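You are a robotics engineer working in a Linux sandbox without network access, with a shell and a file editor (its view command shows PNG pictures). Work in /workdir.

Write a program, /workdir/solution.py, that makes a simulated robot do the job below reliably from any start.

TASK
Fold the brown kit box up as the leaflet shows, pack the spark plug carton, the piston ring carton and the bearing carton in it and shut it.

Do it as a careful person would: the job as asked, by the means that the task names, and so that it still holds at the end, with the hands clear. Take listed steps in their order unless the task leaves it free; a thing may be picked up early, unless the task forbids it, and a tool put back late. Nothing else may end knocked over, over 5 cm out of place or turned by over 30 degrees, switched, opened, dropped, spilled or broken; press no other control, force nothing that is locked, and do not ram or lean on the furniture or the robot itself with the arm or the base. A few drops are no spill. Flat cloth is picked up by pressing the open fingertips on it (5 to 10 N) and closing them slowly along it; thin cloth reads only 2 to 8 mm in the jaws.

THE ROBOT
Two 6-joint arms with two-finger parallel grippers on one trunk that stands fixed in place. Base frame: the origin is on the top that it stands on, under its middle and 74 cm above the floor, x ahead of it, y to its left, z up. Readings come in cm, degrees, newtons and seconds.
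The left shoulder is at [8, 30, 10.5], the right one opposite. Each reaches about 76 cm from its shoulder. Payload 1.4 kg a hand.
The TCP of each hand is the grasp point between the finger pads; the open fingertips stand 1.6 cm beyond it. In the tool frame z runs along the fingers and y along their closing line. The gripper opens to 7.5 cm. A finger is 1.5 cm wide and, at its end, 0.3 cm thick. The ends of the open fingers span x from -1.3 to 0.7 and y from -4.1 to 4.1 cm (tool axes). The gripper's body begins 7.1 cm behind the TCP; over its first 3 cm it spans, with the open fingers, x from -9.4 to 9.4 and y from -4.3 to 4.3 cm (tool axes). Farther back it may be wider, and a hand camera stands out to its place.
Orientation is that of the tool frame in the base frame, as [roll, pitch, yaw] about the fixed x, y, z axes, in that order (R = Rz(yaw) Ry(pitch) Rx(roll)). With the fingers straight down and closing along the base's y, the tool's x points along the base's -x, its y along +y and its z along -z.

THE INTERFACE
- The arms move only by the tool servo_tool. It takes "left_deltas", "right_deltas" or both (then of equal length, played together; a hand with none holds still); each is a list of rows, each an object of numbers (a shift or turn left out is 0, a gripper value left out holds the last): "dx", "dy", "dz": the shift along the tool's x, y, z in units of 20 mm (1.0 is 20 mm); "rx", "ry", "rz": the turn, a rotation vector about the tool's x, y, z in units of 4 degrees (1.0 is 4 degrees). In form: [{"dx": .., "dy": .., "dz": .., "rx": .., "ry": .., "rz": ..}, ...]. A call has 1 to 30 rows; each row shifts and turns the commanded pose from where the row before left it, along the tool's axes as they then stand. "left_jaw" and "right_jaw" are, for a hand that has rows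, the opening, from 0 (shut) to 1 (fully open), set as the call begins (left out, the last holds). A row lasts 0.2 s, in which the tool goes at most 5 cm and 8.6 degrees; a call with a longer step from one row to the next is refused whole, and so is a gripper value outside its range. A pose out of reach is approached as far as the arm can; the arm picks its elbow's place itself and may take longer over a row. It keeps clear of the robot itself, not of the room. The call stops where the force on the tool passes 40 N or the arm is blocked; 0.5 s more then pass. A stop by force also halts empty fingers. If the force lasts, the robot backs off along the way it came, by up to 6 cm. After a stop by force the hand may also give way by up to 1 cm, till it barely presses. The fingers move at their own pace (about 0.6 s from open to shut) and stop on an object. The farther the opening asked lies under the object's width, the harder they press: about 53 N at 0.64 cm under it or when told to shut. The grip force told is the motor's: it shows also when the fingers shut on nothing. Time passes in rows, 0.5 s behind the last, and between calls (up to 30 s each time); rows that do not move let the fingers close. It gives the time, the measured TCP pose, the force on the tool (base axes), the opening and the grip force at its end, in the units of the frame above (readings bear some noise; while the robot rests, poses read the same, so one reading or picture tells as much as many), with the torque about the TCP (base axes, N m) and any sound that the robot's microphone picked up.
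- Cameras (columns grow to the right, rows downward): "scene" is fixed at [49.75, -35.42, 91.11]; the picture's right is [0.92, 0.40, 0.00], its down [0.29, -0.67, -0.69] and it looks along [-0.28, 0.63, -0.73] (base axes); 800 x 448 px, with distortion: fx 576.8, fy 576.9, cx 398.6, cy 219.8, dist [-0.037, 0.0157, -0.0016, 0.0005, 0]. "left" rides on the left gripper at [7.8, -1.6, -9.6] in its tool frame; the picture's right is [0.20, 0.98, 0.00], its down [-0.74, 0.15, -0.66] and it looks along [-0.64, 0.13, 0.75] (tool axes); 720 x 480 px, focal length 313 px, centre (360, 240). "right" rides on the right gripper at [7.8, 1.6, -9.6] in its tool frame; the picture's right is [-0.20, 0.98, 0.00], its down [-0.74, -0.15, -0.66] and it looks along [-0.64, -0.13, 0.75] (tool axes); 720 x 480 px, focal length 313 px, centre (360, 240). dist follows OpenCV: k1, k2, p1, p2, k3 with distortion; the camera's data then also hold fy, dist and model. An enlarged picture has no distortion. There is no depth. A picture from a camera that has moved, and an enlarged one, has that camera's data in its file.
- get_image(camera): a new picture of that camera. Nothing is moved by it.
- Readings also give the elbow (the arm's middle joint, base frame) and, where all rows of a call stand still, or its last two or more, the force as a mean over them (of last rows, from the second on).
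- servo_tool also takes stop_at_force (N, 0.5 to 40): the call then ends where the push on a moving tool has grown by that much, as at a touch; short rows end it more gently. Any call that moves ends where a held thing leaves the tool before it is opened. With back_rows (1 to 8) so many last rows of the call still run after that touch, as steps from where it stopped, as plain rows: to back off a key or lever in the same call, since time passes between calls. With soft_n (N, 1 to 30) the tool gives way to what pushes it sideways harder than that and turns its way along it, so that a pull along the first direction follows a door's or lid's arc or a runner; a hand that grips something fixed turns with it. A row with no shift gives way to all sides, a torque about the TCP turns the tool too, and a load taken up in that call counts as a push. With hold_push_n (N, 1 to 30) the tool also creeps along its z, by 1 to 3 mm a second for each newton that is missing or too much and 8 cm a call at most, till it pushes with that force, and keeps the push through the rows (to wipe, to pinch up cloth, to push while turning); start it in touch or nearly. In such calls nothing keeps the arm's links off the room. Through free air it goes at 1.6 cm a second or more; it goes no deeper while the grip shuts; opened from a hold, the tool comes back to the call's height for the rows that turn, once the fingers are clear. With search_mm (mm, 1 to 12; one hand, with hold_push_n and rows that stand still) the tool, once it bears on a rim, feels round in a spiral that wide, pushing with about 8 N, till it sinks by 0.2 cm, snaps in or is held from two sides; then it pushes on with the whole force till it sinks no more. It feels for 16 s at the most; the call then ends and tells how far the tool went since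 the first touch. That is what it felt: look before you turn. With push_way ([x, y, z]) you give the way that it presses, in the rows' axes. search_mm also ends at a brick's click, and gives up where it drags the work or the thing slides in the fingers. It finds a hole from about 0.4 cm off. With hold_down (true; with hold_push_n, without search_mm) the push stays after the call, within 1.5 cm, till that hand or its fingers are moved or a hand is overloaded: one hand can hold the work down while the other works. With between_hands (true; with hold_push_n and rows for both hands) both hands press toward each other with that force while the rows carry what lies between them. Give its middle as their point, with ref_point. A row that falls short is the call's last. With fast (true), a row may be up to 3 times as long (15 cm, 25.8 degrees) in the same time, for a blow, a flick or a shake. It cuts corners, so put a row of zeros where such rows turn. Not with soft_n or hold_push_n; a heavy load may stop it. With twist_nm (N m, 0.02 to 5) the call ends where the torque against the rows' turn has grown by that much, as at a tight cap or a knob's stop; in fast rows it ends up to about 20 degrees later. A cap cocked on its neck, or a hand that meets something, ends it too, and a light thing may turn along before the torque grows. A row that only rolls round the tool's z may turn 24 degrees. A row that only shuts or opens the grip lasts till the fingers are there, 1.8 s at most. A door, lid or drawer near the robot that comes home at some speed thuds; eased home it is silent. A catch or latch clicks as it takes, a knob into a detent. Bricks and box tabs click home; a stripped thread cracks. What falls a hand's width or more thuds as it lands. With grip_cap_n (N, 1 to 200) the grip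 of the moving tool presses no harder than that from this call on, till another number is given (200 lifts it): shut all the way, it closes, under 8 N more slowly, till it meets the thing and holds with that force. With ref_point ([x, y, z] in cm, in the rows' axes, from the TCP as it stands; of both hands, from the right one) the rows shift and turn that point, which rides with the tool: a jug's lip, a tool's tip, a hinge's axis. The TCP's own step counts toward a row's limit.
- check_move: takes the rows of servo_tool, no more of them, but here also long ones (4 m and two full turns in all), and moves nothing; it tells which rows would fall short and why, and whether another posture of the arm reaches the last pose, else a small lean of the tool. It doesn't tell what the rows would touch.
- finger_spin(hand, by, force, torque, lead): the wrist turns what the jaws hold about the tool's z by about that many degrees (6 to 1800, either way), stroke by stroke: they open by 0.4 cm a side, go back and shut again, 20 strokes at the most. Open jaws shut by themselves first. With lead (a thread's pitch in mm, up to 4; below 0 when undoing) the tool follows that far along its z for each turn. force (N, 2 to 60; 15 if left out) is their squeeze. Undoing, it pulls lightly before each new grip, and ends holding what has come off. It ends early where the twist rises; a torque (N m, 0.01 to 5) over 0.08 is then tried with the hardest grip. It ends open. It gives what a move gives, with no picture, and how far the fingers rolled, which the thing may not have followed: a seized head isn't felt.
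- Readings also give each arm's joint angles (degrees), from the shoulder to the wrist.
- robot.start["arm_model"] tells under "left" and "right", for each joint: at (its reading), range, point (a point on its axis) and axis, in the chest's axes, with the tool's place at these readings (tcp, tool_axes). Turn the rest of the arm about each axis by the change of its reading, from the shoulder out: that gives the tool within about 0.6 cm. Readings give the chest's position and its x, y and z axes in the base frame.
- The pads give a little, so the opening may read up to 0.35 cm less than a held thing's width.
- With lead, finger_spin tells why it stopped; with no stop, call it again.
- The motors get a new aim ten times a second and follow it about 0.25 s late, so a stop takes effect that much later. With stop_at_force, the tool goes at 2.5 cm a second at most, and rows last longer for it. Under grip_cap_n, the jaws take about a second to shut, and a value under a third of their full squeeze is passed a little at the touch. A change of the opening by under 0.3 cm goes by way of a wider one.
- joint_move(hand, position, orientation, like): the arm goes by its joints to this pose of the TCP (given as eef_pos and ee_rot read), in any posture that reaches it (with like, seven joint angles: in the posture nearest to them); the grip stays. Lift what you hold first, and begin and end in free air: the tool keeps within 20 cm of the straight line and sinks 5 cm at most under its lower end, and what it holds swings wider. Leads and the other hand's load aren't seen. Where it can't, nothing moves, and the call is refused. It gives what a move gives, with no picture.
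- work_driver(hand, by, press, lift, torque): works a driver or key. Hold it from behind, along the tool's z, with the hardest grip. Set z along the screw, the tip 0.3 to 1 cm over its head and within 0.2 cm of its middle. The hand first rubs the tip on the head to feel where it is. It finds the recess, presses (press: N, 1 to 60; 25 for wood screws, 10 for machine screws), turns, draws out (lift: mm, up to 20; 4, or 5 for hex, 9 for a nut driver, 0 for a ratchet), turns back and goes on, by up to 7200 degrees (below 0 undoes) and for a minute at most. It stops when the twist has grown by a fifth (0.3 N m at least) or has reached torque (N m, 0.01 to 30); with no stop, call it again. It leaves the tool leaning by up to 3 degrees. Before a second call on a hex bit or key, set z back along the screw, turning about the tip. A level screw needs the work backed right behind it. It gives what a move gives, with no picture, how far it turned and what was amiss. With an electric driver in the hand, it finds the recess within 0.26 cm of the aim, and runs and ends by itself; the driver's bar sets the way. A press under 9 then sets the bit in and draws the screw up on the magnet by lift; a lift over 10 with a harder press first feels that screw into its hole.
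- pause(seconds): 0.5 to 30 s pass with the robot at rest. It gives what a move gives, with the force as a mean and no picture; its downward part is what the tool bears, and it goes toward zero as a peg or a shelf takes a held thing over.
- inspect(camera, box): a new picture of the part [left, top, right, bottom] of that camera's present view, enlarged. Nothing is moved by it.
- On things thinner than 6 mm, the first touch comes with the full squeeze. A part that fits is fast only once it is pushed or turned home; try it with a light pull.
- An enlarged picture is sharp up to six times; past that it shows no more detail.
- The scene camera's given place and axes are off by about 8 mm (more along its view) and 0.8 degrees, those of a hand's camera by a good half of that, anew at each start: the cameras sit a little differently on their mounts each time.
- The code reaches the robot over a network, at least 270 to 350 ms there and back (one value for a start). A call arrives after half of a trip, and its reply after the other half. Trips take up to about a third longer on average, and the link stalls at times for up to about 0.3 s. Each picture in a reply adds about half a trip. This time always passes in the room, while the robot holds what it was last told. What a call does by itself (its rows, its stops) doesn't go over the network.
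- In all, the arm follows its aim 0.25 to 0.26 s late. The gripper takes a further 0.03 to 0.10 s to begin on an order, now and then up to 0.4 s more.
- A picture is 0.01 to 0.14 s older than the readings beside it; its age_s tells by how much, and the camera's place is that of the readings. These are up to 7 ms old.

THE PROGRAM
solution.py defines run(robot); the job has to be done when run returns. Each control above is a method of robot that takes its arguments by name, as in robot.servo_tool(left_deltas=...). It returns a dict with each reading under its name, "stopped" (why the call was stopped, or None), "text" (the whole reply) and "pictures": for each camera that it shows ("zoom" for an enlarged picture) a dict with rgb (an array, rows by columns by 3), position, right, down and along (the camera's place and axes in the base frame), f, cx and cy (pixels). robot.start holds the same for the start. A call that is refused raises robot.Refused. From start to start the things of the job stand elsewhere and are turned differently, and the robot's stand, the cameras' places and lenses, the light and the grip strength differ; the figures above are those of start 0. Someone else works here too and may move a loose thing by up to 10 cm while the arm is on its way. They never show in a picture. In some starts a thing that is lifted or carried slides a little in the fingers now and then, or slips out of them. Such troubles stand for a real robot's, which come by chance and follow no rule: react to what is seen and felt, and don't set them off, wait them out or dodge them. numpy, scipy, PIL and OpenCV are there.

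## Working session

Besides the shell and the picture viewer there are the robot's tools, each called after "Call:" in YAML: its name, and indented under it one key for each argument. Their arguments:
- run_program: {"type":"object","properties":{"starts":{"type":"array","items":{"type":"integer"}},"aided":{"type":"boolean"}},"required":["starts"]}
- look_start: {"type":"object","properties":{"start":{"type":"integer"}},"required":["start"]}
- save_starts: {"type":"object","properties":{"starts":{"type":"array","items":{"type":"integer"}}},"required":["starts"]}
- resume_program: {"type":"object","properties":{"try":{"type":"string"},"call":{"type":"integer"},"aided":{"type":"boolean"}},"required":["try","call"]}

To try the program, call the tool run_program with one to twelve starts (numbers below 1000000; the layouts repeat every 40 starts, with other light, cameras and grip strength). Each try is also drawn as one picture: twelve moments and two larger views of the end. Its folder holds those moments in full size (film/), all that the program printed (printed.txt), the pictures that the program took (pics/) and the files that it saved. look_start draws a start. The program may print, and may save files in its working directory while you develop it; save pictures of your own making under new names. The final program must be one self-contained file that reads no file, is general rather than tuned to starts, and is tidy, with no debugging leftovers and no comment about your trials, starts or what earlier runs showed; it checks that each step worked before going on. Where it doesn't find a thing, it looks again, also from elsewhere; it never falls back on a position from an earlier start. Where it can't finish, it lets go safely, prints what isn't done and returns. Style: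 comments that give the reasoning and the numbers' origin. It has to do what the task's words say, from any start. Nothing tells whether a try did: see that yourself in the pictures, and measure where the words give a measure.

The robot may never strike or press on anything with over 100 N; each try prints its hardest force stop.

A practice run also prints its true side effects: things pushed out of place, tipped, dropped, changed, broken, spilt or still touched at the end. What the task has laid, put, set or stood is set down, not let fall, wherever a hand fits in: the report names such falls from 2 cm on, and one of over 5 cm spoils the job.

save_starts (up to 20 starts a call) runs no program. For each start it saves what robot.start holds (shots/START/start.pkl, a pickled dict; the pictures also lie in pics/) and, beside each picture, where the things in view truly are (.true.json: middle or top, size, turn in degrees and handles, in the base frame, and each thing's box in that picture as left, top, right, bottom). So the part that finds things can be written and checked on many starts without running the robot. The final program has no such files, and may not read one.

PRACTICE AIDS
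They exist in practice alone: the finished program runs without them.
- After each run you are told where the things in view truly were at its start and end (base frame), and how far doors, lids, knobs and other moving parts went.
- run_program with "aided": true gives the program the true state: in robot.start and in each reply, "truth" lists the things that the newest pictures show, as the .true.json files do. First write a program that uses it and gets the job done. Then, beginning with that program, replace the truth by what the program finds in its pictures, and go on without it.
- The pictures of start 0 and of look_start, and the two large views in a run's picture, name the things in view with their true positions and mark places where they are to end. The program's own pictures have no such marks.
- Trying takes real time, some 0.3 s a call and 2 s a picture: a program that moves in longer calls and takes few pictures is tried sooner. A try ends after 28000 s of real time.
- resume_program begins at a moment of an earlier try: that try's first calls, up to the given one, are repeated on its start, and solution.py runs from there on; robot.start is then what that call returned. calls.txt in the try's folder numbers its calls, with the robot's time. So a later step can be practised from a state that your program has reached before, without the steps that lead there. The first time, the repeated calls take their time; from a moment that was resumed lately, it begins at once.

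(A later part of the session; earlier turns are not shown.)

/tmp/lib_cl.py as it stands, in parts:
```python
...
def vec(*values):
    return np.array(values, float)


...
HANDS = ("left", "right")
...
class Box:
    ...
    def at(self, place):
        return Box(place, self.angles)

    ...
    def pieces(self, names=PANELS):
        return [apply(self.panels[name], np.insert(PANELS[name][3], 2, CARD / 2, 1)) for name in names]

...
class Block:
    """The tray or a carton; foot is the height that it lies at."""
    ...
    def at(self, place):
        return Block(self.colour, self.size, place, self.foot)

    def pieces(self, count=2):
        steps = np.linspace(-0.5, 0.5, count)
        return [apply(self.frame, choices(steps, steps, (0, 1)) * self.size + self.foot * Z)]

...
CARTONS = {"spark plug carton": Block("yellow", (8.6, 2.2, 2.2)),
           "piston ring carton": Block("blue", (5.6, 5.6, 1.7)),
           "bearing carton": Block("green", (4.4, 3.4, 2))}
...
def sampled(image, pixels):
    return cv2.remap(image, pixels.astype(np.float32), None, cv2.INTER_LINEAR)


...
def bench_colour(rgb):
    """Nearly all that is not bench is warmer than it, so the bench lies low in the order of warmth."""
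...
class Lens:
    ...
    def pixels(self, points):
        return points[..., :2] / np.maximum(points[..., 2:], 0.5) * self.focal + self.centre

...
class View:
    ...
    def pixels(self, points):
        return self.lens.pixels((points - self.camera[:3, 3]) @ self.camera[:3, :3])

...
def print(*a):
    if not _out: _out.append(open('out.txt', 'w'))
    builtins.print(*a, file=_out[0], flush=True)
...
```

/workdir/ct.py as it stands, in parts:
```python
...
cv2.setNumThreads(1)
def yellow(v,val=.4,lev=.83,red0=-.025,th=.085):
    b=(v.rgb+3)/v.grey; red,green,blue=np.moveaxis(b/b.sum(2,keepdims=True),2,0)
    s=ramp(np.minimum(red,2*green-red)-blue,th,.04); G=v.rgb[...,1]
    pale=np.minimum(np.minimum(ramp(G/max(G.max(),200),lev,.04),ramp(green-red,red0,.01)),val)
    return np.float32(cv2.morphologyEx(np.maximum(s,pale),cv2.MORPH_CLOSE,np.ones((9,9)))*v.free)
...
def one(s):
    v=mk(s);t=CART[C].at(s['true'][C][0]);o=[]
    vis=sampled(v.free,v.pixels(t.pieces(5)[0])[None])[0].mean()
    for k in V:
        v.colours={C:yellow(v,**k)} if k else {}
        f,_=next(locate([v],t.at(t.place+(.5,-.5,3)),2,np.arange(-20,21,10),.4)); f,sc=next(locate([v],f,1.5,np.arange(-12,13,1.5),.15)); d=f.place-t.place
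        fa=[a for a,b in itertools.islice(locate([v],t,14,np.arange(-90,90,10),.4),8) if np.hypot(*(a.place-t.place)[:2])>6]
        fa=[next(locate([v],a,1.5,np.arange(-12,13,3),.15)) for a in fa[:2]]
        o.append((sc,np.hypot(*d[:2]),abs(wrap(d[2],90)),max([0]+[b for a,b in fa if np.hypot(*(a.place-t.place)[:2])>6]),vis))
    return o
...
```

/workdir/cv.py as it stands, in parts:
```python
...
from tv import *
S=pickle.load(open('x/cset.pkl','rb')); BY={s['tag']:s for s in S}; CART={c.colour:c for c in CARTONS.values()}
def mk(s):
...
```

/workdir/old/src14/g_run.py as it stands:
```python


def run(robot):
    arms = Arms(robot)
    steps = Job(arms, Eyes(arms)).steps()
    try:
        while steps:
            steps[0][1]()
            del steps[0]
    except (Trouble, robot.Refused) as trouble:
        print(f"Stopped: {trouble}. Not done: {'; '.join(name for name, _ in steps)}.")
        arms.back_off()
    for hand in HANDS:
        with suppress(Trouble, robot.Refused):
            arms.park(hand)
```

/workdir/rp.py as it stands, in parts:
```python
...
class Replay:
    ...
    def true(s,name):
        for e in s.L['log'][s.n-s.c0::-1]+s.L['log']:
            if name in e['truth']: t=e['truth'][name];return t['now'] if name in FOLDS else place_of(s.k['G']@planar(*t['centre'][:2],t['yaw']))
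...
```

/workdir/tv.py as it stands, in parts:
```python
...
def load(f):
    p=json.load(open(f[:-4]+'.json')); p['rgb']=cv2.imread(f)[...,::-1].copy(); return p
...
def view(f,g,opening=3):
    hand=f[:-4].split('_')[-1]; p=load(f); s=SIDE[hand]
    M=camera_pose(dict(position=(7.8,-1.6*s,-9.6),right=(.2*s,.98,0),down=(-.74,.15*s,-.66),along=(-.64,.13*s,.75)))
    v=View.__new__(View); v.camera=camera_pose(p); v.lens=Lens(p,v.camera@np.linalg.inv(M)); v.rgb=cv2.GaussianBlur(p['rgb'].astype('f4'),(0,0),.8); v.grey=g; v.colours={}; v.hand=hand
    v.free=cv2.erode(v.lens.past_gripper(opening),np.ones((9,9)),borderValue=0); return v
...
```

```bash
cd /workdir && cat > cset2.py <<'E'
# adds start pictures to a data set (true places shifted by the blue carton's fit)
import pickle
from tv import *
NM=dict(yellow='spark plug carton',blue='piston ring carton',green='bearing carton',black='spares tray');CART={c.colour:c for c in CARTONS.values()}
S=[]
for d in sorted(glob.glob('shots/*')):
    st=pickle.load(open(d+'/start.pkl','rb'))
    T={}
    for f in glob.glob(d+'/pics/*.true.json'):
        j=json.load(open(f)); T.update({t['name']:t for t in (j if isinstance(j,list) else j['things'])})
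    if not all(m in T for m in NM.values()): continue
    for h in HANDS:
        f=f'{d}/pics/000_{h}.png'; g=bench_colour(load(f)['rgb']); v=view(f,g,7.5)
        tr={k:(vec(*T[m]['centre'][:2],T[m]['yaw']),) for k,m in NM.items()}
        t=CART['yellow'].at(tr['yellow'][0]); big=Block('y',t.size+(3,3,0),t.place)
        if sampled(v.free,v.pixels(big.pieces(5)[0])[None])[0].mean()<.9: continue
        S.append(dict(tag='s'+d[6:]+h[0],file=f,free=np.packbits(v.free),grey=g,camera=v.camera,lens=vars(v.lens),true=tr,colour='yellow',ok=True))
pickle.dump(S,open('x/cset2.pkl','wb')); print(len(S),sorted({int(s['tag'][1:-1])%40 for s in S}))
E
python3 cset2.py; sed -i "s#^S=pickle.load(open('x/cset.pkl','rb'));#S=pickle.load(open('x/cset.pkl','rb'))+pickle.load(open('x/cset2.pkl','rb'));#" cv.py
sed -i "s/red0=-.025,th=.085)/red0=-.025,th=.085,w=.04)/; s/-blue,th,.04)/-blue,th,w)/; s/(.5,-.5,3)),2,/(.5,-.5,3)),4 if s['tag'][0]=='s' else 2,/" ct.py
python3 ct.py yellow '' 'val=.5,lev=.86' 'val=.5,lev=.86,th=.065,w=.03' 'val=.5,lev=.86,th=.055,w=.025' 'val=.5,lev=.86,th=.045,w=.025' 'val=.6,lev=.88,th=.055,w=.025,red0=-.015'
```

```text
2 [34]
{} n 165 score [-0.23  0.14  0.77  0.85] low [('58:45:653', 0.15), ('58:50:679', 0.31), ('58:50:704', 0.22), ('58:61:776', 0.09), ('60:62:697', 0.37), ('60:73:627', 0.1), ('60:73:650', 0.23), ('65:180:651', 0.23), ('65:180:653', -0.12), ('65:180:655', 0.34), ('65:182:38', -0.32), ('65:182:40', -0.18)] err [0.3  0.68 1.86] [ 0.   1.8 13.4] false [('65:185:37', 0.13, 0.85), ('60:77:614', 0.13, 0.75), ('60:79:660', 0.13, 0.58), ('62:69:679', 0.13, 0.8), ('58:41:642', 0.13, 0.79)]
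{'val': 0.5, 'lev': 0.86} n 165 score [0.33 0.53 0.78 0.85] low [('58:50:704', 0.4), ('60:62:697', 0.38), ('60:73:627', 0.1), ('60:73:650', 0.23), ('65:193:756', 0.47)] err [0.3  0.67 1.86] [ 0.   2.5 11.6] false [('60:63:36', 0.4, 0.92), ('58:45:27', 0.39, 0.67), ('60:79:635', 0.37, 0.9), ('65:189:36', 0.37, 0.92), ('65:182:62', 0.36, 0.64)]
{'val': 0.5, 'lev': 0.86, 'th': 0.065, 'w': 0.03} n 165 score [0.53 0.62 0.84 0.88] low [('60:73:627', 0.29), ('60:73:650', 0.47)] err [0.3  0.69 1.82] [ 0.   1.5 11.2] false [('60:63:36', 0.4, 0.94), ('58:45:27', 0.38, 0.79), ('60:79:635', 0.37, 0.92), ('65:189:36', 0.37, 0.94), ('65:182:62', 0.36, 0.66)]
{'val': 0.5, 'lev': 0.86, 'th': 0.055, 'w': 0.025} n 165 score [0.59 0.66 0.87 0.9 ] low [('60:73:627', 0.45)] err [0.3  0.69 1.82] [ 0.   1.5 11. ] false [('60:63:36', 0.4, 0.94), ('58:45:27', 0.38, 0.84), ('60:79:635', 0.37, 0.92), ('65:189:36', 0.37, 0.95), ('65:182:62', 0.36, 0.68)]
{'val': 0.5, 'lev': 0.86, 'th': 0.045, 'w': 0.025} n 165 score [0.62 0.66 0.88 0.9 ] low [] err [0.3  0.68 1.77] [ 0.   1.5 11. ] false [('60:63:36', 0.42, 0.93), ('65:193:756', 0.41, 0.65), ('60:79:635', 0.37, 0.91), ('58:45:27', 0.37, 0.88), ('65:189:36', 0.37, 0.94)]
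{'val': 0.6, 'lev': 0.88, 'th': 0.055, 'w': 0.025, 'red0': -0.015} n 165 score [0.64 0.67 0.87 0.9 ] low [('60:73:627', 0.45)] err [0.3  0.69 1.82] [ 0.   1.5 11. ] false [('58:45:27', 0.44, 0.85), ('60:79:635', 0.41, 0.92), ('65:193:756', 0.4, 0.66), ('65:189:36', 0.39, 0.95), ('60:79:35', 0.38, 0.9)]
```

```bash
cd /workdir && ls && cat src/d_sight.py
```

```text
__pycache__
balls.npy
cal1.py
cal2.py
cl.py
cset.py
cset2.py
ct.py
cv.py
dry.py
e1.py
e2.py
e3.py
ed.py
fl
fl2
fr1.py
gf.py
gl.py
kfit.py
kin.py
lay.py
lb.py
lg.py
lib0.py
lj.py
ls.py
mem.py
mk
mont.py
ms.py
ol
old
olq
pb.py
pf.py
pf2.py
pg.py
pics
pk.py
plan.py
pnp.py
pr
pu.py
rect0.py
rp.py
rs.py
runs
same.py
selfc.py
selffit.py
shots
sim.py
sm.py
solution.py
sp.py
spheres.npy
src
st.py
start0
sw.sh
t1.py
t2.py
t3.py
tb.py
top.py
tr.py
tset.py
tt.py
tt2.py
tv.py
v
vt.py
vt1.py
vt2.py
vt3.py
vt4.py
vt5.py
x


# ---------------------------------------------------------------- pictures

# Corners of a finger and of the gripper's body in the tool frame, to blank them out of the hand's own pictures.
FINGER = vec(*[(x, y, TIP - back) for x, thick, back in (
    (0.7, 0.4, 0), (-0.7, 0.4, 0), (0.8, 2, 5.6), (-5.9, 1, 5.6), (0.8, 2, 8.7), (-8, 2, 8.7)) for y in (0, thick)])
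PALM = vec(*choices((-9.4, 1), (-4.5, 4.5), (-6.8, -11)))
LOAD = vec(*choices((-4, 4), (-0.5, 0.5), (-0.3, 2)))  # a carton in the jaws; y is in shares of their opening


def drawn(pieces, shape):
    mask = np.zeros(shape, np.uint8)
    for corners in pieces:
        cv2.fillConvexPoly(mask, cv2.convexHull((16 * corners).astype(np.int32)), 1, shift=4)
    return mask


def sampled(image, pixels):
    return cv2.remap(image, pixels.astype(np.float32), None, cv2.INTER_LINEAR)


def ramp(values, middle, width):
    return np.clip((values - middle) / width, -1, 1)


def bench_colour(rgb):
    """Nearly all that is not bench is warmer than it, so the bench lies low in the order of warmth."""
    colours = rgb[::4, ::4].reshape(-1, 3) + 3.0
    colours = colours[(colours.max(1) < 235) & (colours.max(1) > 60)]
    colours /= colours.mean(1, keepdims=True)
    order = np.argsort(colours[:, 0] - colours[:, 2])
    return np.median(colours[order[len(order) // 7:len(order) // 3]], 0)


def camera_pose(picture):
    axes = Rotation.from_matrix(np.c_[picture["right"], picture["down"], picture["along"]]).as_matrix()
    return pose(axes, picture["position"])


class Lens:
    """A hand's camera as it is said to sit on the tool."""

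    def __init__(self, picture, tool):
        self.mount = np.linalg.inv(tool) @ camera_pose(picture)
        self.focal, self.centre = picture["f"], vec(picture["cx"], picture["cy"]) - 0.5
        self.shape = picture["rgb"].shape[:2]

    def rays(self):
        """The unit rays through every fourth pixel."""
        pixels = np.moveaxis(np.indices(self.shape)[::-1, 2::4, 2::4], 0, 2)
        rays = np.insert(pixels - self.centre, 2, self.focal, 2)
        return rays / np.linalg.norm(rays, axis=2, keepdims=True)

    def pixels(self, points):
        return points[..., :2] / np.maximum(points[..., 2:], 0.5) * self.focal + self.centre

    def past_gripper(self, opening, shut=False):
        """The part of the picture that the gripper and its load leave free."""
        finger = FINGER + opening / 2 * Y
        parts = [PALM, finger, finger * (1, -1, 1)] + [LOAD * (1, opening, 1)] * (shut and opening > 1)
        parts = [self.pixels(apply(np.linalg.inv(self.mount), part)) for part in parts]
        return cv2.erode(1 - drawn(parts, self.shape), np.ones((27, 27)))


class View:
    """One picture. Free is where the robot does not show in it."""

    def __init__(self, picture, lens, grey, arms, hand):
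        self.rgb = cv2.GaussianBlur(picture["rgb"].astype(np.float32), (0, 0), 0.8)
        self.lens, self.grey, self.hand = lens, grey, hand
        self.reading = joints(camera_pose(picture) @ np.linalg.inv(lens.mount), hand)
        self.camera, self.colours = arms.pose(hand) @ lens.mount, {}
        self.free = lens.past_gripper(arms.opening(hand), arms.shut[hand])
        for arm, balls in ((hand, BALL_LINK < 4), (OTHER[hand], BALL_LINK > 0)):
            centres = apply(np.linalg.inv(self.camera), ball_centres(arms.posture(arm), arm)[0, balls])
            tangents = np.sqrt(np.maximum((centres ** 2).sum(1) - (BALL_RADIUS[balls] + 0.5) ** 2, 1))
            self.free &= cv2.resize(np.uint8((lens.rays() @ centres.T < tangents).all(2)), lens.shape[::-1])
        self.free = cv2.erode(self.free, np.ones((9, 9)), borderValue=0)

    def pixels(self, points):
        return self.lens.pixels((points - self.camera[:3, 3]) @ self.camera[:3, :3])

    def on_bench(self):
        """The part of the picture on this side of the bench's far edge, which may lie 2 cm within the limit."""
        x, _, z = self.camera[:3, 3]
        outward = vec(z, 0, FAR_LIMIT - 2 - x) @ self.camera[:3, :3]
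        return cv2.resize(np.uint8(self.lens.rays() @ outward < 0), self.lens.shape[::-1])

    def shows(self, colour):
        """For each pixel, from -1 (not this colour) to 1; 0 where it cannot tell. With the bench taken as grey,
        card has a warmth of 0.12 or more in any light until it is overexposed."""
        if colour not in self.colours:
            balanced = (self.rgb + 3) / self.grey
            red, green, blue = np.moveaxis(balanced / balanced.sum(2, keepdims=True), 2, 0)
            glare = ramp(self.rgb[..., 0], max(np.percentile(self.rgb[..., 0], 97), 235) - 8, 6)
            signs = {"brown": np.maximum(ramp(red - blue, 0.06, 0.03), np.minimum(glare, 0.4)),
                     "yellow": ramp(np.minimum(red, 2 * green - red) - blue, 0.085, 0.04),
                     "blue": ramp(np.minimum(blue - red, 2 * (blue - green)), 0.05, 0.03),
                     "green": ramp(green - np.maximum(red, blue), 0.035, 0.02)}
            if colour == "black":
                # The tray is darker than the bench and, unlike a shadow, less green; but so is the floor beyond.
                plain, near = self.free * (np.max(list(signs.values()), 0) < 0), self.on_bench()
                tone = 0.3 * np.log(self.rgb.sum(2) + 10) + 100 * cv2.blur(green, (7, 7))
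                bench = cv2.mean(tone, plain * near * (tone > cv2.mean(tone, plain * near)[0] - 0.1))[0]
                sign = np.minimum(np.where(plain, ramp(bench - tone, 0.45, 0.2), -0.3 * signs["brown"]), near)
            elif colour == "brown":
                sign = signs[colour]
            else:  # closes up the cartons' print
                sign = cv2.morphologyEx(signs[colour], cv2.MORPH_CLOSE, np.ones((9, 9)))
            self.colours[colour] = np.float32(sign * self.free)
        return self.colours[colour]

    def edges_of(self, box):
        """The edge samples in sight, each on the face that is turned to the camera: their panels,
        their places on the blank, their pixels and the way out of the panel in the picture."""
        to_panels = np.linalg.inv(vec(*box.panels.values()))
        eyes = to_panels[:, :3] @ self.camera[:, 3] - CARD / 2 * Z
        inner = eyes[EDGE_PANEL, 2] > 0
        points = EDGE_POINT - 0.12 * (inner & (EDGE_CREASE > 0))[:, None] * EDGE_OUTWARD
        points[:, 2] = CARD * inner
        places = box.edge_points(EDGE_PANEL, points)
        pixels = self.pixels(places)
        seen = (sampled(self.free, pixels[None])[0] > 0) & (vec(90, *box.angles.values())[EDGE_CREASE] > 45)
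        for number, (to_panel, eye, panel) in enumerate(zip(to_panels, eyes, PANELS.values())):
            local = apply(to_panel, places[seen]) - CARD / 2 * Z
            share = local[:, 2] / (local[:, 2] - eye[2])
            crossing = (local + share[:, None] * (eye - local))[:, :2]
            seen[seen] = (EDGE_PANEL[seen] == number) | (abs(share - 0.5) > 0.5) | ~within(panel[3], crossing, 0.1)
        panel, points, pixels, outward = EDGE_PANEL[seen], points[seen], pixels[seen], EDGE_OUTWARD[seen] / 100
        along, out = (self.pixels(box.edge_points(panel, points + way)) - pixels
                      for way in (outward[:, (1, 0, 2, 3)] * (-1, 1, 0, 0), outward))
        normals = along[:, ::-1] * (1, -1) / np.linalg.norm(along, axis=1)[:, None]
        return panel, points, pixels, normals * np.sign((normals * out).sum(1))[:, None]

    def nearest_edges(self, pixels, normals, reach):
        """How far along each normal the clearest edge near by lies, and how clear it is, from 0 to 1.
        Cut edges and slits are dark, so a step to the darker counts more."""
        steps = np.arange(-reach - 2, reach + 2.1, 0.5)
        profiles = sampled(self.rgb, np.clip(pixels[:, None] + normals[:, None] * steps[:, None],
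                                             0, np.flip(self.free.shape) - 1))
        slopes = (profiles[:, 4:] - profiles[:, :-4]) / (profiles[..., 0].mean(1)[:, None, None] + 50)
        strength = np.linalg.norm(slopes, axis=2) * np.where(slopes[..., 0] < 0, 1, 0.5)
        peaks = (strength * (strength == ndimage.maximum_filter1d(strength, 5)))[:, 2:-2]
        best = np.argmax(peaks ** 0.5 * np.exp(-0.7 * (steps[4:-4] / reach) ** 2), 1)
        return steps[4:-4][best], ramp(peaks[np.arange(len(best)), best], 0.06, 0.03) / 2 + 0.5

    def likeness(self, box):
        """Square cm of card that the box would explain, and edge samples borne out, less those that are not."""
        covered = drawn(map(self.pixels, box.pieces()), self.free.shape)
        scale = np.linalg.norm((self.camera - box.frame)[:3, 3]) / self.lens.focal
        area = cv2.mean(self.shows("brown"), covered)[0] * cv2.countNonZero(covered) * scale ** 2
        *_, pixels, normals = self.edges_of(box)
        if not len(pixels):
            return area
        offsets, clear = self.nearest_edges(pixels, normals, 3)
        return area + np.sum(clear / (1 + (offsets / 3) ** 2) - 0.4)


def locate(views, thing, spread, turns, cell):
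    """Where, within spread of its place, the thing covers most of its colour and has least of it round about,
    and how well, up to 1; then the next best places. The pictures are laid flat on the bench for that."""
    reach = int(np.linalg.norm(np.vstack(thing.pieces()) - thing.frame[:3, 3], axis=1).max() * 1.2 / cell) + 8
    count = int(spread / cell)
    steps = cell * np.arange(-count - reach, count + reach + 1)
    middle = vec(*thing.place[:2], thing.level)
    cells = middle + np.stack([*np.meshgrid(steps, steps), np.zeros((len(steps),) * 2)], 2)
    scores = np.zeros((len(turns), 2 * count + 1, 2 * count + 1), np.float32)
    for view in views:
        flat = sampled(view.shows(thing.colour), view.pixels(cells))
        # In a wide search the line of sight is not known yet; then the thing is taken as seen from above.
        eye = view.camera[:3, 3] - middle if spread < 20 else 1000 * Z
        for score, turn in zip(scores, turns):
            rays = [piece - middle - eye for piece in thing.at(thing.place + turn * Z).pieces()]
            shape = drawn([(eye + ray * eye[2] / np.maximum(-ray[:, 2:], 1))[:, :2] / cell + reach for ray in rays],
                          (2 * reach + 1,) * 2)
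            rim = cv2.dilate(shape, np.ones((5, 5))) - shape
            pattern = np.float32(shape - rim * min(1.0, 0.8 * shape.sum() / rim.sum()))
            score += cv2.matchTemplate(flat, pattern / abs(pattern).sum(), cv2.TM_CCORR)
    while True:
        turn, y, x = np.unravel_index(np.argmax(scores), scores.shape)
        yield thing.at(thing.place + ((x - count) * cell, (y - count) * cell, turns[turn])), scores.max()
        scores[abs(wrap(turns - turns[turn], thing.period)) < 50, max(y - 15, 0):y + 16, max(x - 15, 0):x + 16] = -9


def search(views, thing):
    """The likeliest places of a thing on the whole bench."""
    size = np.ptp(np.vstack(thing.pieces()), axis=0).max()
    places = locate(views, thing.at((26, 0, 0)), 66, np.arange(-180, 180, 10), 0.5 + size / 70)
    return [found for found, _ in itertools.islice(places, 60) if 3 < found.place[0] < FAR_LIMIT + 3][:10] or [thing]


def spot(views, block, spread, least=0.42):
    """The tray or a carton, if the pictures show it that well within spread of where it was.
    Pictures that agree need not each be as clear as a single one."""
    turn = min(10 * spread, 90)
    found, _ = next(locate(views, block, spread, np.arange(-turn, turn + 1, 10), 0.4))
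    found, score = next(locate(views, found, 1.5, np.arange(-12, 13, 1.5), 0.15))
    return found if score > least * np.sqrt(len(views)) else None


def best_angles(view, box, names):
    """Tries each of these creases through its range, with a little favour for the angle that was expected."""
    expected = box.angles
    for name in names + names[:-1]:
        low = -45 if "ear" in name else -3
        box = max((box.folded({name: angle}) for angle in (box.angles[name], *range(low, 112, 3))),
                  key=lambda each: view.likeness(each) - min(abs(each.angles[name] - expected[name]) / 8, 4))
    return box


# ---------------------------------------------------------------- keeping track

# What is estimated. For each arm the errors of its joints' zeros, of its root and of its camera's seat;
# the box's place and folds; and the play of the joints in the newest picture.
ARM = {"left": slice(0, 18), "right": slice(18, 36)}
PLACE, ANGLES, PLAY = slice(36, 39), slice(39, 53), slice(53, 59)
ARM_ERRORS = (1, 1, 1, 2.2, 2.2, 3) + (0.5,) * 3 + (0.6,) * 3 + (0.4,) * 3 + (0.3,) * 3
ANYWHERE = (10, 10, 30)
Fit = namedtuple("Fit", "state covariance box seen borne surprise")


def view_postures():
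    """A spread of postures for looking; the wrist's pitch is drawn in place of its joint."""
    q = np.random.default_rng(0).uniform((-45, -20, 30, -15, 40, -100), (85, 70, 135, 55, 140, 100), (30000, 6))
    q[:, 3] = 180 - q[:, 1:4].sum(1)
    q = np.vstack([some[own_room(some, "left") > 2.5] for some in np.split(q, 60)])
    return q, link_frames(q, "left")[:, 6, 2] @ vec(0, 0, TIP, 1)


class Eyes:
    """Finds things with the hands' cameras. Every picture of the box also tells of the arms' errors, which a
    Kalman filter gathers, so the hands get more exact as the work goes on."""

    def __init__(self, arms):
        self.arms = arms
        self.state, self.covariance = np.zeros(PLAY.stop), np.diag(vec(*2 * ARM_ERRORS, *23 * (1,)) ** 2)
        self.state[[10, 28]] = -0.6  # both roots are pitched alike by the arms' weight
        self.postures, self.heights = view_postures()
        pictures = arms.robot.start["pictures"]
        self.lenses = {hand: Lens(pictures[hand], arms.sent[hand]) for hand in HANDS}
        self.first_pictures = {hand: [pictures[hand]["rgb"]] for hand in HANDS}
        self.greys, self.locked = {}, {}  # the bench's colour in each camera; the angles that can no longer change

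    def aim_view(self, view, state):
        errors = state[ARM[view.hand]]
        view.camera = (true_pose(view.reading + state[PLAY], errors, view.hand)
                       @ view.lens.mount @ misplaced(errors[12:]))

    def picture(self, hand):
        """A new view. The first seven of each camera, with open jaws, also give its colour cast and its seat."""
        picture = self.arms.robot.get_image(camera=hand)["pictures"][hand]
        pictures = self.first_pictures[hand]
        if len(pictures) < 7 and self.arms.opening(hand) > OPEN - 0.1:
            pictures.append(picture["rgb"])
            self.greys[hand] = np.median([bench_colour(rgb) for rgb in pictures], 0)
            if len(pictures) == 7:
                self.seat_camera(hand)
        view = View(picture, self.lenses[hand], self.greys[hand], self.arms, hand)
        self.state[PLAY] = 0
        self.aim_view(view, self.state)
        return view

    def seat_camera(self, hand):
        """Learns how the camera sits from the fingertips: their outline is what all pictures have in common."""
        slopes = [ndimage.gaussian_gradient_magnitude(np.log(rgb.mean(2) + 10), 0.8)
                  for rgb in self.first_pictures[hand]]
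        labels = ndimage.label(np.median(slopes, 0) > 0.035, np.ones((3, 3)))[0]
        outline = np.argwhere((labels > 0) & (np.bincount(labels.ravel())[labels] > 200))[:, ::-1]
        lens = self.lenses[hand]

        def tips(state):
            return lens.pixels(apply(np.linalg.inv(lens.mount @ misplaced(state[ARM[hand]][12:])),
                                     [(0.6, y, TIP) for y in (-3.85, 3.85)]))

        found = []
        for tip in tips(self.state):
            near = outline[abs(outline - tip).max(1) < 35]
            found.append(near[near[:, 1] < near[0, 1] + 3].mean(0) if len(near) else tip + 99)
        miss = (found - tips(self.state)).ravel()
        slope = np.array([(tips(self.state + nudge) - tips(self.state)).ravel() / 0.01
                          for nudge in 0.01 * np.eye(PLAY.stop)]).T
        weight = np.linalg.inv(slope @ self.covariance @ slope.T + 4 * np.eye(4))
        if miss @ weight @ miss < 25:
            gain = self.covariance @ slope.T @ weight
            self.believe(self.state + gain @ miss, self.covariance - gain @ slope @ self.covariance)

    def believe(self, state, covariance):
        self.state, self.covariance = state, covariance
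        self.arms.errors = {hand: state[ARM[hand]] for hand in HANDS}

    def forget(self, part, spread):
        """Takes a part of the state as known to within spread, whatever was seen before."""
        index = np.arange(PLAY.stop)[part]
        self.covariance[index] = self.covariance[:, index] = 0
        self.covariance[index, index] = np.square(spread)

    def best_view(self, hand, points, weights, motions, used):
        """The worth and the posture of the best view of weighted points: from above, near at hand, past the other
        arm, across the ways in which they may have moved, and unlike the postures used."""
        arms, lens, other = self.arms, self.lenses[hand], OTHER[hand]
        q = self.postures[self.heights > arms.safe_height + 1][:500000 // len(points)]
        if arms.height(hand) > arms.safe_height:
            q = np.vstack([q, arms.posture(hand)])
        cameras = link_frames(q, hand)[:, 6] * (1, SIDE[hand], 1, 1) @ lens.mount
        rays = points - cameras[:, None, :, 3]
        lengths = np.linalg.norm(rays, axis=2)
        pixels = np.clip(lens.pixels(rays @ cameras[:, :, :3]), 0, np.flip(lens.shape) - 1).astype(int)
        free = cv2.erode(lens.past_gripper(arms.opening(hand)), np.ones((21, 21)), borderValue=0)
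        seen = (free[pixels[..., 1], pixels[..., 0]] * np.clip(-3 * rays[..., 2] / lengths - 0.9, 0, 1)
                * np.minimum(1, 2 - 2 * ((rays * motions).sum(2) / lengths) ** 2)
                * np.minimum(1, 32 / lengths) * weights / np.sum(weights))
        cost = abs(q - arms.posture(hand)).max(1) / 700
        if used:
            cost -= 0.4 * np.minimum(np.linalg.norm((q[:, None] - used) * (1, 1, 1, 1, 1, 0.6), axis=2).min(1) / 90, 1)
        best = np.argsort(cost - seen.sum(1))[:300]
        balls = ball_centres(arms.posture(other), other) - cameras[best, None, :, 3]
        along = np.clip(rays[best] @ balls.transpose(0, 2, 1) / lengths[best, :, None] ** 2, 0, 1)
        hidden = (np.linalg.norm(along[..., None] * rays[best, :, None] - balls[:, None], axis=3)
                  < BALL_RADIUS + 1).any(2)
        worth = ((seen[best] * ~hidden).sum(1) - cost[best]
                 - 9 * (arms_gap({hand: q[best], other: arms.posture(other)}) < 5))
        return worth.max(), q[best[np.argmax(worth)]], hand

    def view_of(self, points, weights=None, hands=HANDS, used=None, motions=0):
        """Brings a camera to where it sees the points. A hand that is still low over the work either
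        takes the picture or gets out of it."""
        arms, used = self.arms, {} if used is None else used
        weights = np.ones(len(points)) if weights is None else weights
        low = [hand for hand in HANDS if arms.height(hand) < arms.safe_height + 0.6]

        def best(hands):
            return max((self.best_view(hand, points, weights, motions, used.get(hand)) for hand in hands),
                       key=lambda view: view[0] + 0.1 * (view[2] in low))

        _, q, hand = best(hands)
        try:
            if OTHER[hand] in low or arms.route(hand, tool_pose(q, hand))[1] < 1:
                arms.park(OTHER[hand])
                q = best([hand])[1]
            if abs(q - arms.posture(hand)).max() > 0.1:
                arms.travel(hand, tool_pose(q, hand))
        except Trouble:
            arms.back_off()
        used.setdefault(hand, []).append(q)
        return self.picture(hand)

    def survey(self):
        """Pictures of all that the arms can reach of the bench."""
        points, views = vec(*choices(range(8, 41, 5), range(-62, 64, 5), [0])), []
        weights = np.ones(len(points))
        for hand in 4 * HANDS:
            views.append(self.view_of(points, weights * (1 + (points[:, 1] * SIDE[hand] > 0)), [hand]))
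            weights[sampled(views[-1].free, views[-1].pixels(points)[None])[0] > 0] /= 8
        return views

    def fit(self, view, state, box, mean, reaches, skipped=()):
        """Draws the box's edges to those of the picture, searching less widely each round (Gauss-Newton)."""
        state, prior = state.copy(), np.linalg.inv(self.covariance)
        state[PLACE], state[ANGLES] = box.place, list(box.angles.values())
        mean = mean.copy()
        mean[ANGLES] = state[ANGLES]
        varied = np.r_[ARM[view.hand], PLACE.start:PLAY.stop]

        def box_for(state):
            self.aim_view(view, state)
            return Box(state[PLACE], dict(zip(FOLDS, state[ANGLES])))

        for reach in reaches:
            panel, points, pixels, normals = view.edges_of(box_for(state))
            if len(panel) < 40:
                return None
            offsets, clear = view.nearest_edges(pixels, normals, reach)
            slopes = np.zeros((len(panel), len(state)))
            for index in varied:
                nudged = box_for(state + 0.01 * (np.arange(len(state)) == index))
                slopes[:, index] = ((view.pixels(nudged.edge_points(panel, points)) - pixels) * normals).sum(1) / 0.01
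            # Neighbouring samples err alike, so each counts as if it were 2.5 pixels off.
            weights = clear / (1 + (3 * offsets / reach) ** 2) / max(2.5, reach / 2) ** 2
            weights[swung_by(skipped)[panel]] = 0
            covariance = np.linalg.inv(prior + slopes.T * weights @ slopes)
            state += covariance @ (slopes.T @ (weights * offsets) + prior @ (mean - state))
        seen, borne = (np.bincount(panel, each, len(PANELS)) for each in (None, clear * (abs(offsets) < 2.1)))
        miss = (state - mean) * (np.arange(len(state)) < PLACE.stop)
        return Fit(state, covariance, box_for(state), seen, borne, miss @ prior @ miss)

    def fit_guess(self, view, guess, names, spread):
        """Fits first what is known of the box, then the named creases."""
        self.forget(ANGLES, [0.3 if name in self.locked else 10 if name in names else 0.3 + min(abs(angle) / 15, 2)
                             for name, angle in guess.angles.items()])
        self.aim_view(view, self.state)
        mean = self.state.copy()
        mean[PLACE] = guess.place
        box = next(locate([view], guess, spread, np.arange(-36, 37, 3), 0.5))[0] if spread else guess
        fit = self.fit(view, mean, box, mean, (20, 14, 9, 6, 4), names)
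        return fit and self.fit(view, fit.state, best_angles(view, fit.box, names), mean, (6, 4, 3, 3))

    def match(self, view, guesses, names, spreads=(0, 12)):
        """The best fit that starts from one of the guesses, or from the card near it, if the picture bears it out.
        Names are the creases that may have changed a lot."""
        self.forget(PLAY, 0.25)
        fits, sure = [], False
        for spread in spreads:
            for rank, guess in enumerate(guesses):
                fit = self.fit_guess(view, guess.folded(self.locked), names, spread)
                # Edges of card against card show less well than those against the bench.
                least = 0.62 if max(guess.angles.values()) > 45 else 0.78
                if fit and fit.borne.sum() > least * fit.seen.sum() and fit.surprise < 40:
                    fits.append((view.likeness(fit.box) - 4 * bool(rank), fit))
                    sure |= fit.borne.sum() > (least + 0.13) * fit.seen.sum() and not doubtful(fit, names)
            if sure:
                break
        return max(fits, key=first)[1] if fits else None

    def search_box(self, box, views):
        """Wood can pass for card, and the blank for itself turned round, so the edges decide."""
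        self.forget(PLACE, ANYWHERE)
        fits = [self.match(view, [guess], [], [0]) for guess in search(views, box) for view in views]
        fits = [(fit.borne.sum() - 0.7 * fit.seen.sum(), fit.box) for fit in fits if fit]
        return max(fits, key=first)[1] if fits else search(views, box)[0]

    def find_box(self, guesses, names=(), count=1):
        """Looks, from count sides or more, till the box's place and the named creases are sure."""
        used, names, good = {}, list(names), 0
        self.forget(PLACE, ANYWHERE)
        for attempt in range(count + 6):
            if attempt == 4 and not good:
                guesses = [self.search_box(guesses[0], self.survey()), *guesses]
                names = names or [name for name in FOLDS if guesses[0].angles[name] > 8]
            box, panel = guesses[0], EDGE_PANEL[EDGE_CREASE == 0][::5]
            wanted = swung_by(names)[panel]
            view = self.view_of(box.edge_points()[EDGE_CREASE == 0][::5], wanted + 0.7 * wanted.mean() + 0.01,
                                [HANDS[attempt % 2]] if count > 1 else HANDS, used,
                                vec(*(box.panels[name][:3, 2] * (name in names) for name in PANELS))[panel])
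            if fit := self.match(view, guesses, names):
                self.believe(fit.state, fit.covariance)
                names, good = doubtful(fit, names), good + 1
                guesses = [fit.box.folded({name: guess.angles[name] for name in names})
                           for guess in guesses[:1 + bool(names)]]
                if good >= count + 2 * bool(names):
                    return fit.box
        if good:
            return guesses[0]
        raise Trouble("the box is not to be seen")

    def glance(self, hand, *guesses, names=()):
        """The box as this hand sees it from where it is, or None if it is like none of the guesses."""
        self.forget(PLACE, (0.7, 0.7, 2))
        view = self.picture(hand)
        if len(view.edges_of(guesses[0])[0]) < 60:
            return guesses[0]
        fit = self.match(view, guesses, list(names), [0])
        return fit and fit.box

    def likely_places(self, block):
        yield block
        yield from search(self.survey(), block)[:3]

    def find_block(self, block):
        """Looks where the tray or a carton was last, from up to three sides, then all over the bench. A find over 4 cm
        off needs a second picture. Turned half round it would look the same, so the nearer heading is taken."""
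        for guess in self.likely_places(block):
            found, used, views = None, {}, []
            for attempt in range(3):
                around = Block(block.colour, block.size + (7, 7, 0), (found or guess).place)
                views.append(self.view_of(around.pieces(4)[0], used=used))
                found = spot(views, guess, 14)
                if found and (attempt or np.hypot(*(found.place - guess.place)[:2]) < 4):
                    return found.at((*found.place[:2], block.place[2] + wrap(found.place[2] - block.place[2], 180)))
        raise Trouble(f"the {block.colour} {'carton' if block.foot else 'tray'} is not to be seen")

    def find_all(self):
        """The blank, the tray and the cartons. The blank comes first, since it shows how to read the other pictures.
        The blue carton looks least like anything else in the room; it leads to the tray, and that to the others."""
        views = self.survey()
        box = self.find_box([self.search_box(Box((0, 0, 0)), views)], count=6)
        for view in views:
            self.aim_view(view, self.state)

        def find_near(block, other):
            return self.find_block(next(locate(views, block.at(other.place), 13, np.arange(-90, 90, 10), 0.5))[0])

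        tray = find_near(TRAY, self.find_block(search(views, CARTONS["piston ring carton"])[0]))
        views.append(self.view_of(tray.pieces(4)[0]))
        return box, tray, {name: find_near(carton, tray) for name, carton in CARTONS.items()}


def doubtful(fit, names):
    """The creases whose angle the picture does not settle."""
    spreads = np.sqrt(np.diag(fit.covariance)[ANGLES])
    return [name for name, spread, seen, borne in zip(FOLDS, spreads, fit.seen[1:], fit.borne[1:])
            if name in names and (spread > 3 or borne < max(8, 0.55 * seen))]
```

```bash
cd /workdir && cat ct.py && cat mk && cat src/g_run.py
```

```text
import multiprocessing as mp
from cv import *
cv2.setNumThreads(1)
def yellow(v,val=.4,lev=.83,red0=-.025,th=.085,w=.04):
    b=(v.rgb+3)/v.grey; red,green,blue=np.moveaxis(b/b.sum(2,keepdims=True),2,0)
    s=ramp(np.minimum(red,2*green-red)-blue,th,w); G=v.rgb[...,1]
    pale=np.minimum(np.minimum(ramp(G/max(G.max(),200),lev,.04),ramp(green-red,red0,.01)),val)
    return np.float32(cv2.morphologyEx(np.maximum(s,pale),cv2.MORPH_CLOSE,np.ones((9,9)))*v.free)
V=[eval('dict(%s)'%a) for a in sys.argv[2:]];C=sys.argv[1]
def one(s):
    v=mk(s);t=CART[C].at(s['true'][C][0]);o=[]
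    vis=sampled(v.free,v.pixels(t.pieces(5)[0])[None])[0].mean()
    for k in V:
        v.colours={C:yellow(v,**k)} if k else {}
        f,_=next(locate([v],t.at(t.place+(.5,-.5,3)),4 if s['tag'][0]=='s' else 2,np.arange(-20,21,10),.4)); f,sc=next(locate([v],f,1.5,np.arange(-12,13,1.5),.15)); d=f.place-t.place
        fa=[a for a,b in itertools.islice(locate([v],t,14,np.arange(-90,90,10),.4),8) if np.hypot(*(a.place-t.place)[:2])>6]
        fa=[next(locate([v],a,1.5,np.arange(-12,13,3),.15)) for a in fa[:2]]
        o.append((sc,np.hypot(*d[:2]),abs(wrap(d[2],90)),max([0]+[b for a,b in fa if np.hypot(*(a.place-t.place)[:2])>6]),vis))
    return o
if __name__=='__main__':
    T=[s for s in S if s['colour']==C and not s['tag'].startswith('058:56') or s['tag'].startswith('058:56:2') and C in s['true']]
    with mp.Pool(2) as p: R=np.array(p.map(one,T))
    for k,r in zip(V,R.transpose(1,0,2)):
        m=r[:,4]>.9; ok=r[:,0]>.42
        print(k,'n',m.sum(),'score',np.percentile(r[m,0],(1,5,25,50)).round(2),'low',[(T[i]['tag'][1:],r[i,0].round(2).item()) for i in np.flatnonzero(m&(r[:,0]<.5))][:12],'err',np.percentile(r[ok&m,1],(50,90,99)).round(2),np.percentile(r[ok&m,2],(50,90,99)).round(1),'false',[(T[i]['tag'][1:],r[i,3].round(2).item(),r[i,0].round(2).item()) for i in np.argsort(-r[:,3])[:5]])
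#!/bin/bash
# mk 'P dict' [exp.py] [out]: development build;  mk final
cd /workdir
if [ "$1" = final ]; then cat src/[a-g]_*.py > solution.py; else (cat src/[a-g]_*.py; echo "P = {**globals().get('P', {}), **dict($1)}"; cat src/dev.py ${2:-/dev/null}) > ${3:-solution.py}; fi


def run(robot):
    """Does the steps in turn. If one cannot be done, it lets go and tells what is left."""
    arms = Arms(robot)
    steps = Job(arms, Eyes(arms)).steps()
    try:
        while steps:
            steps[0][1]()
            del steps[0]
    except (Trouble, robot.Refused) as trouble:
        print(f"Stopped: {trouble}. Not done: {'; '.join(name for name, _ in steps)}.")
        arms.back_off()
    for hand in HANDS:
        with suppress(Trouble, robot.Refused):
            arms.park(hand)
```

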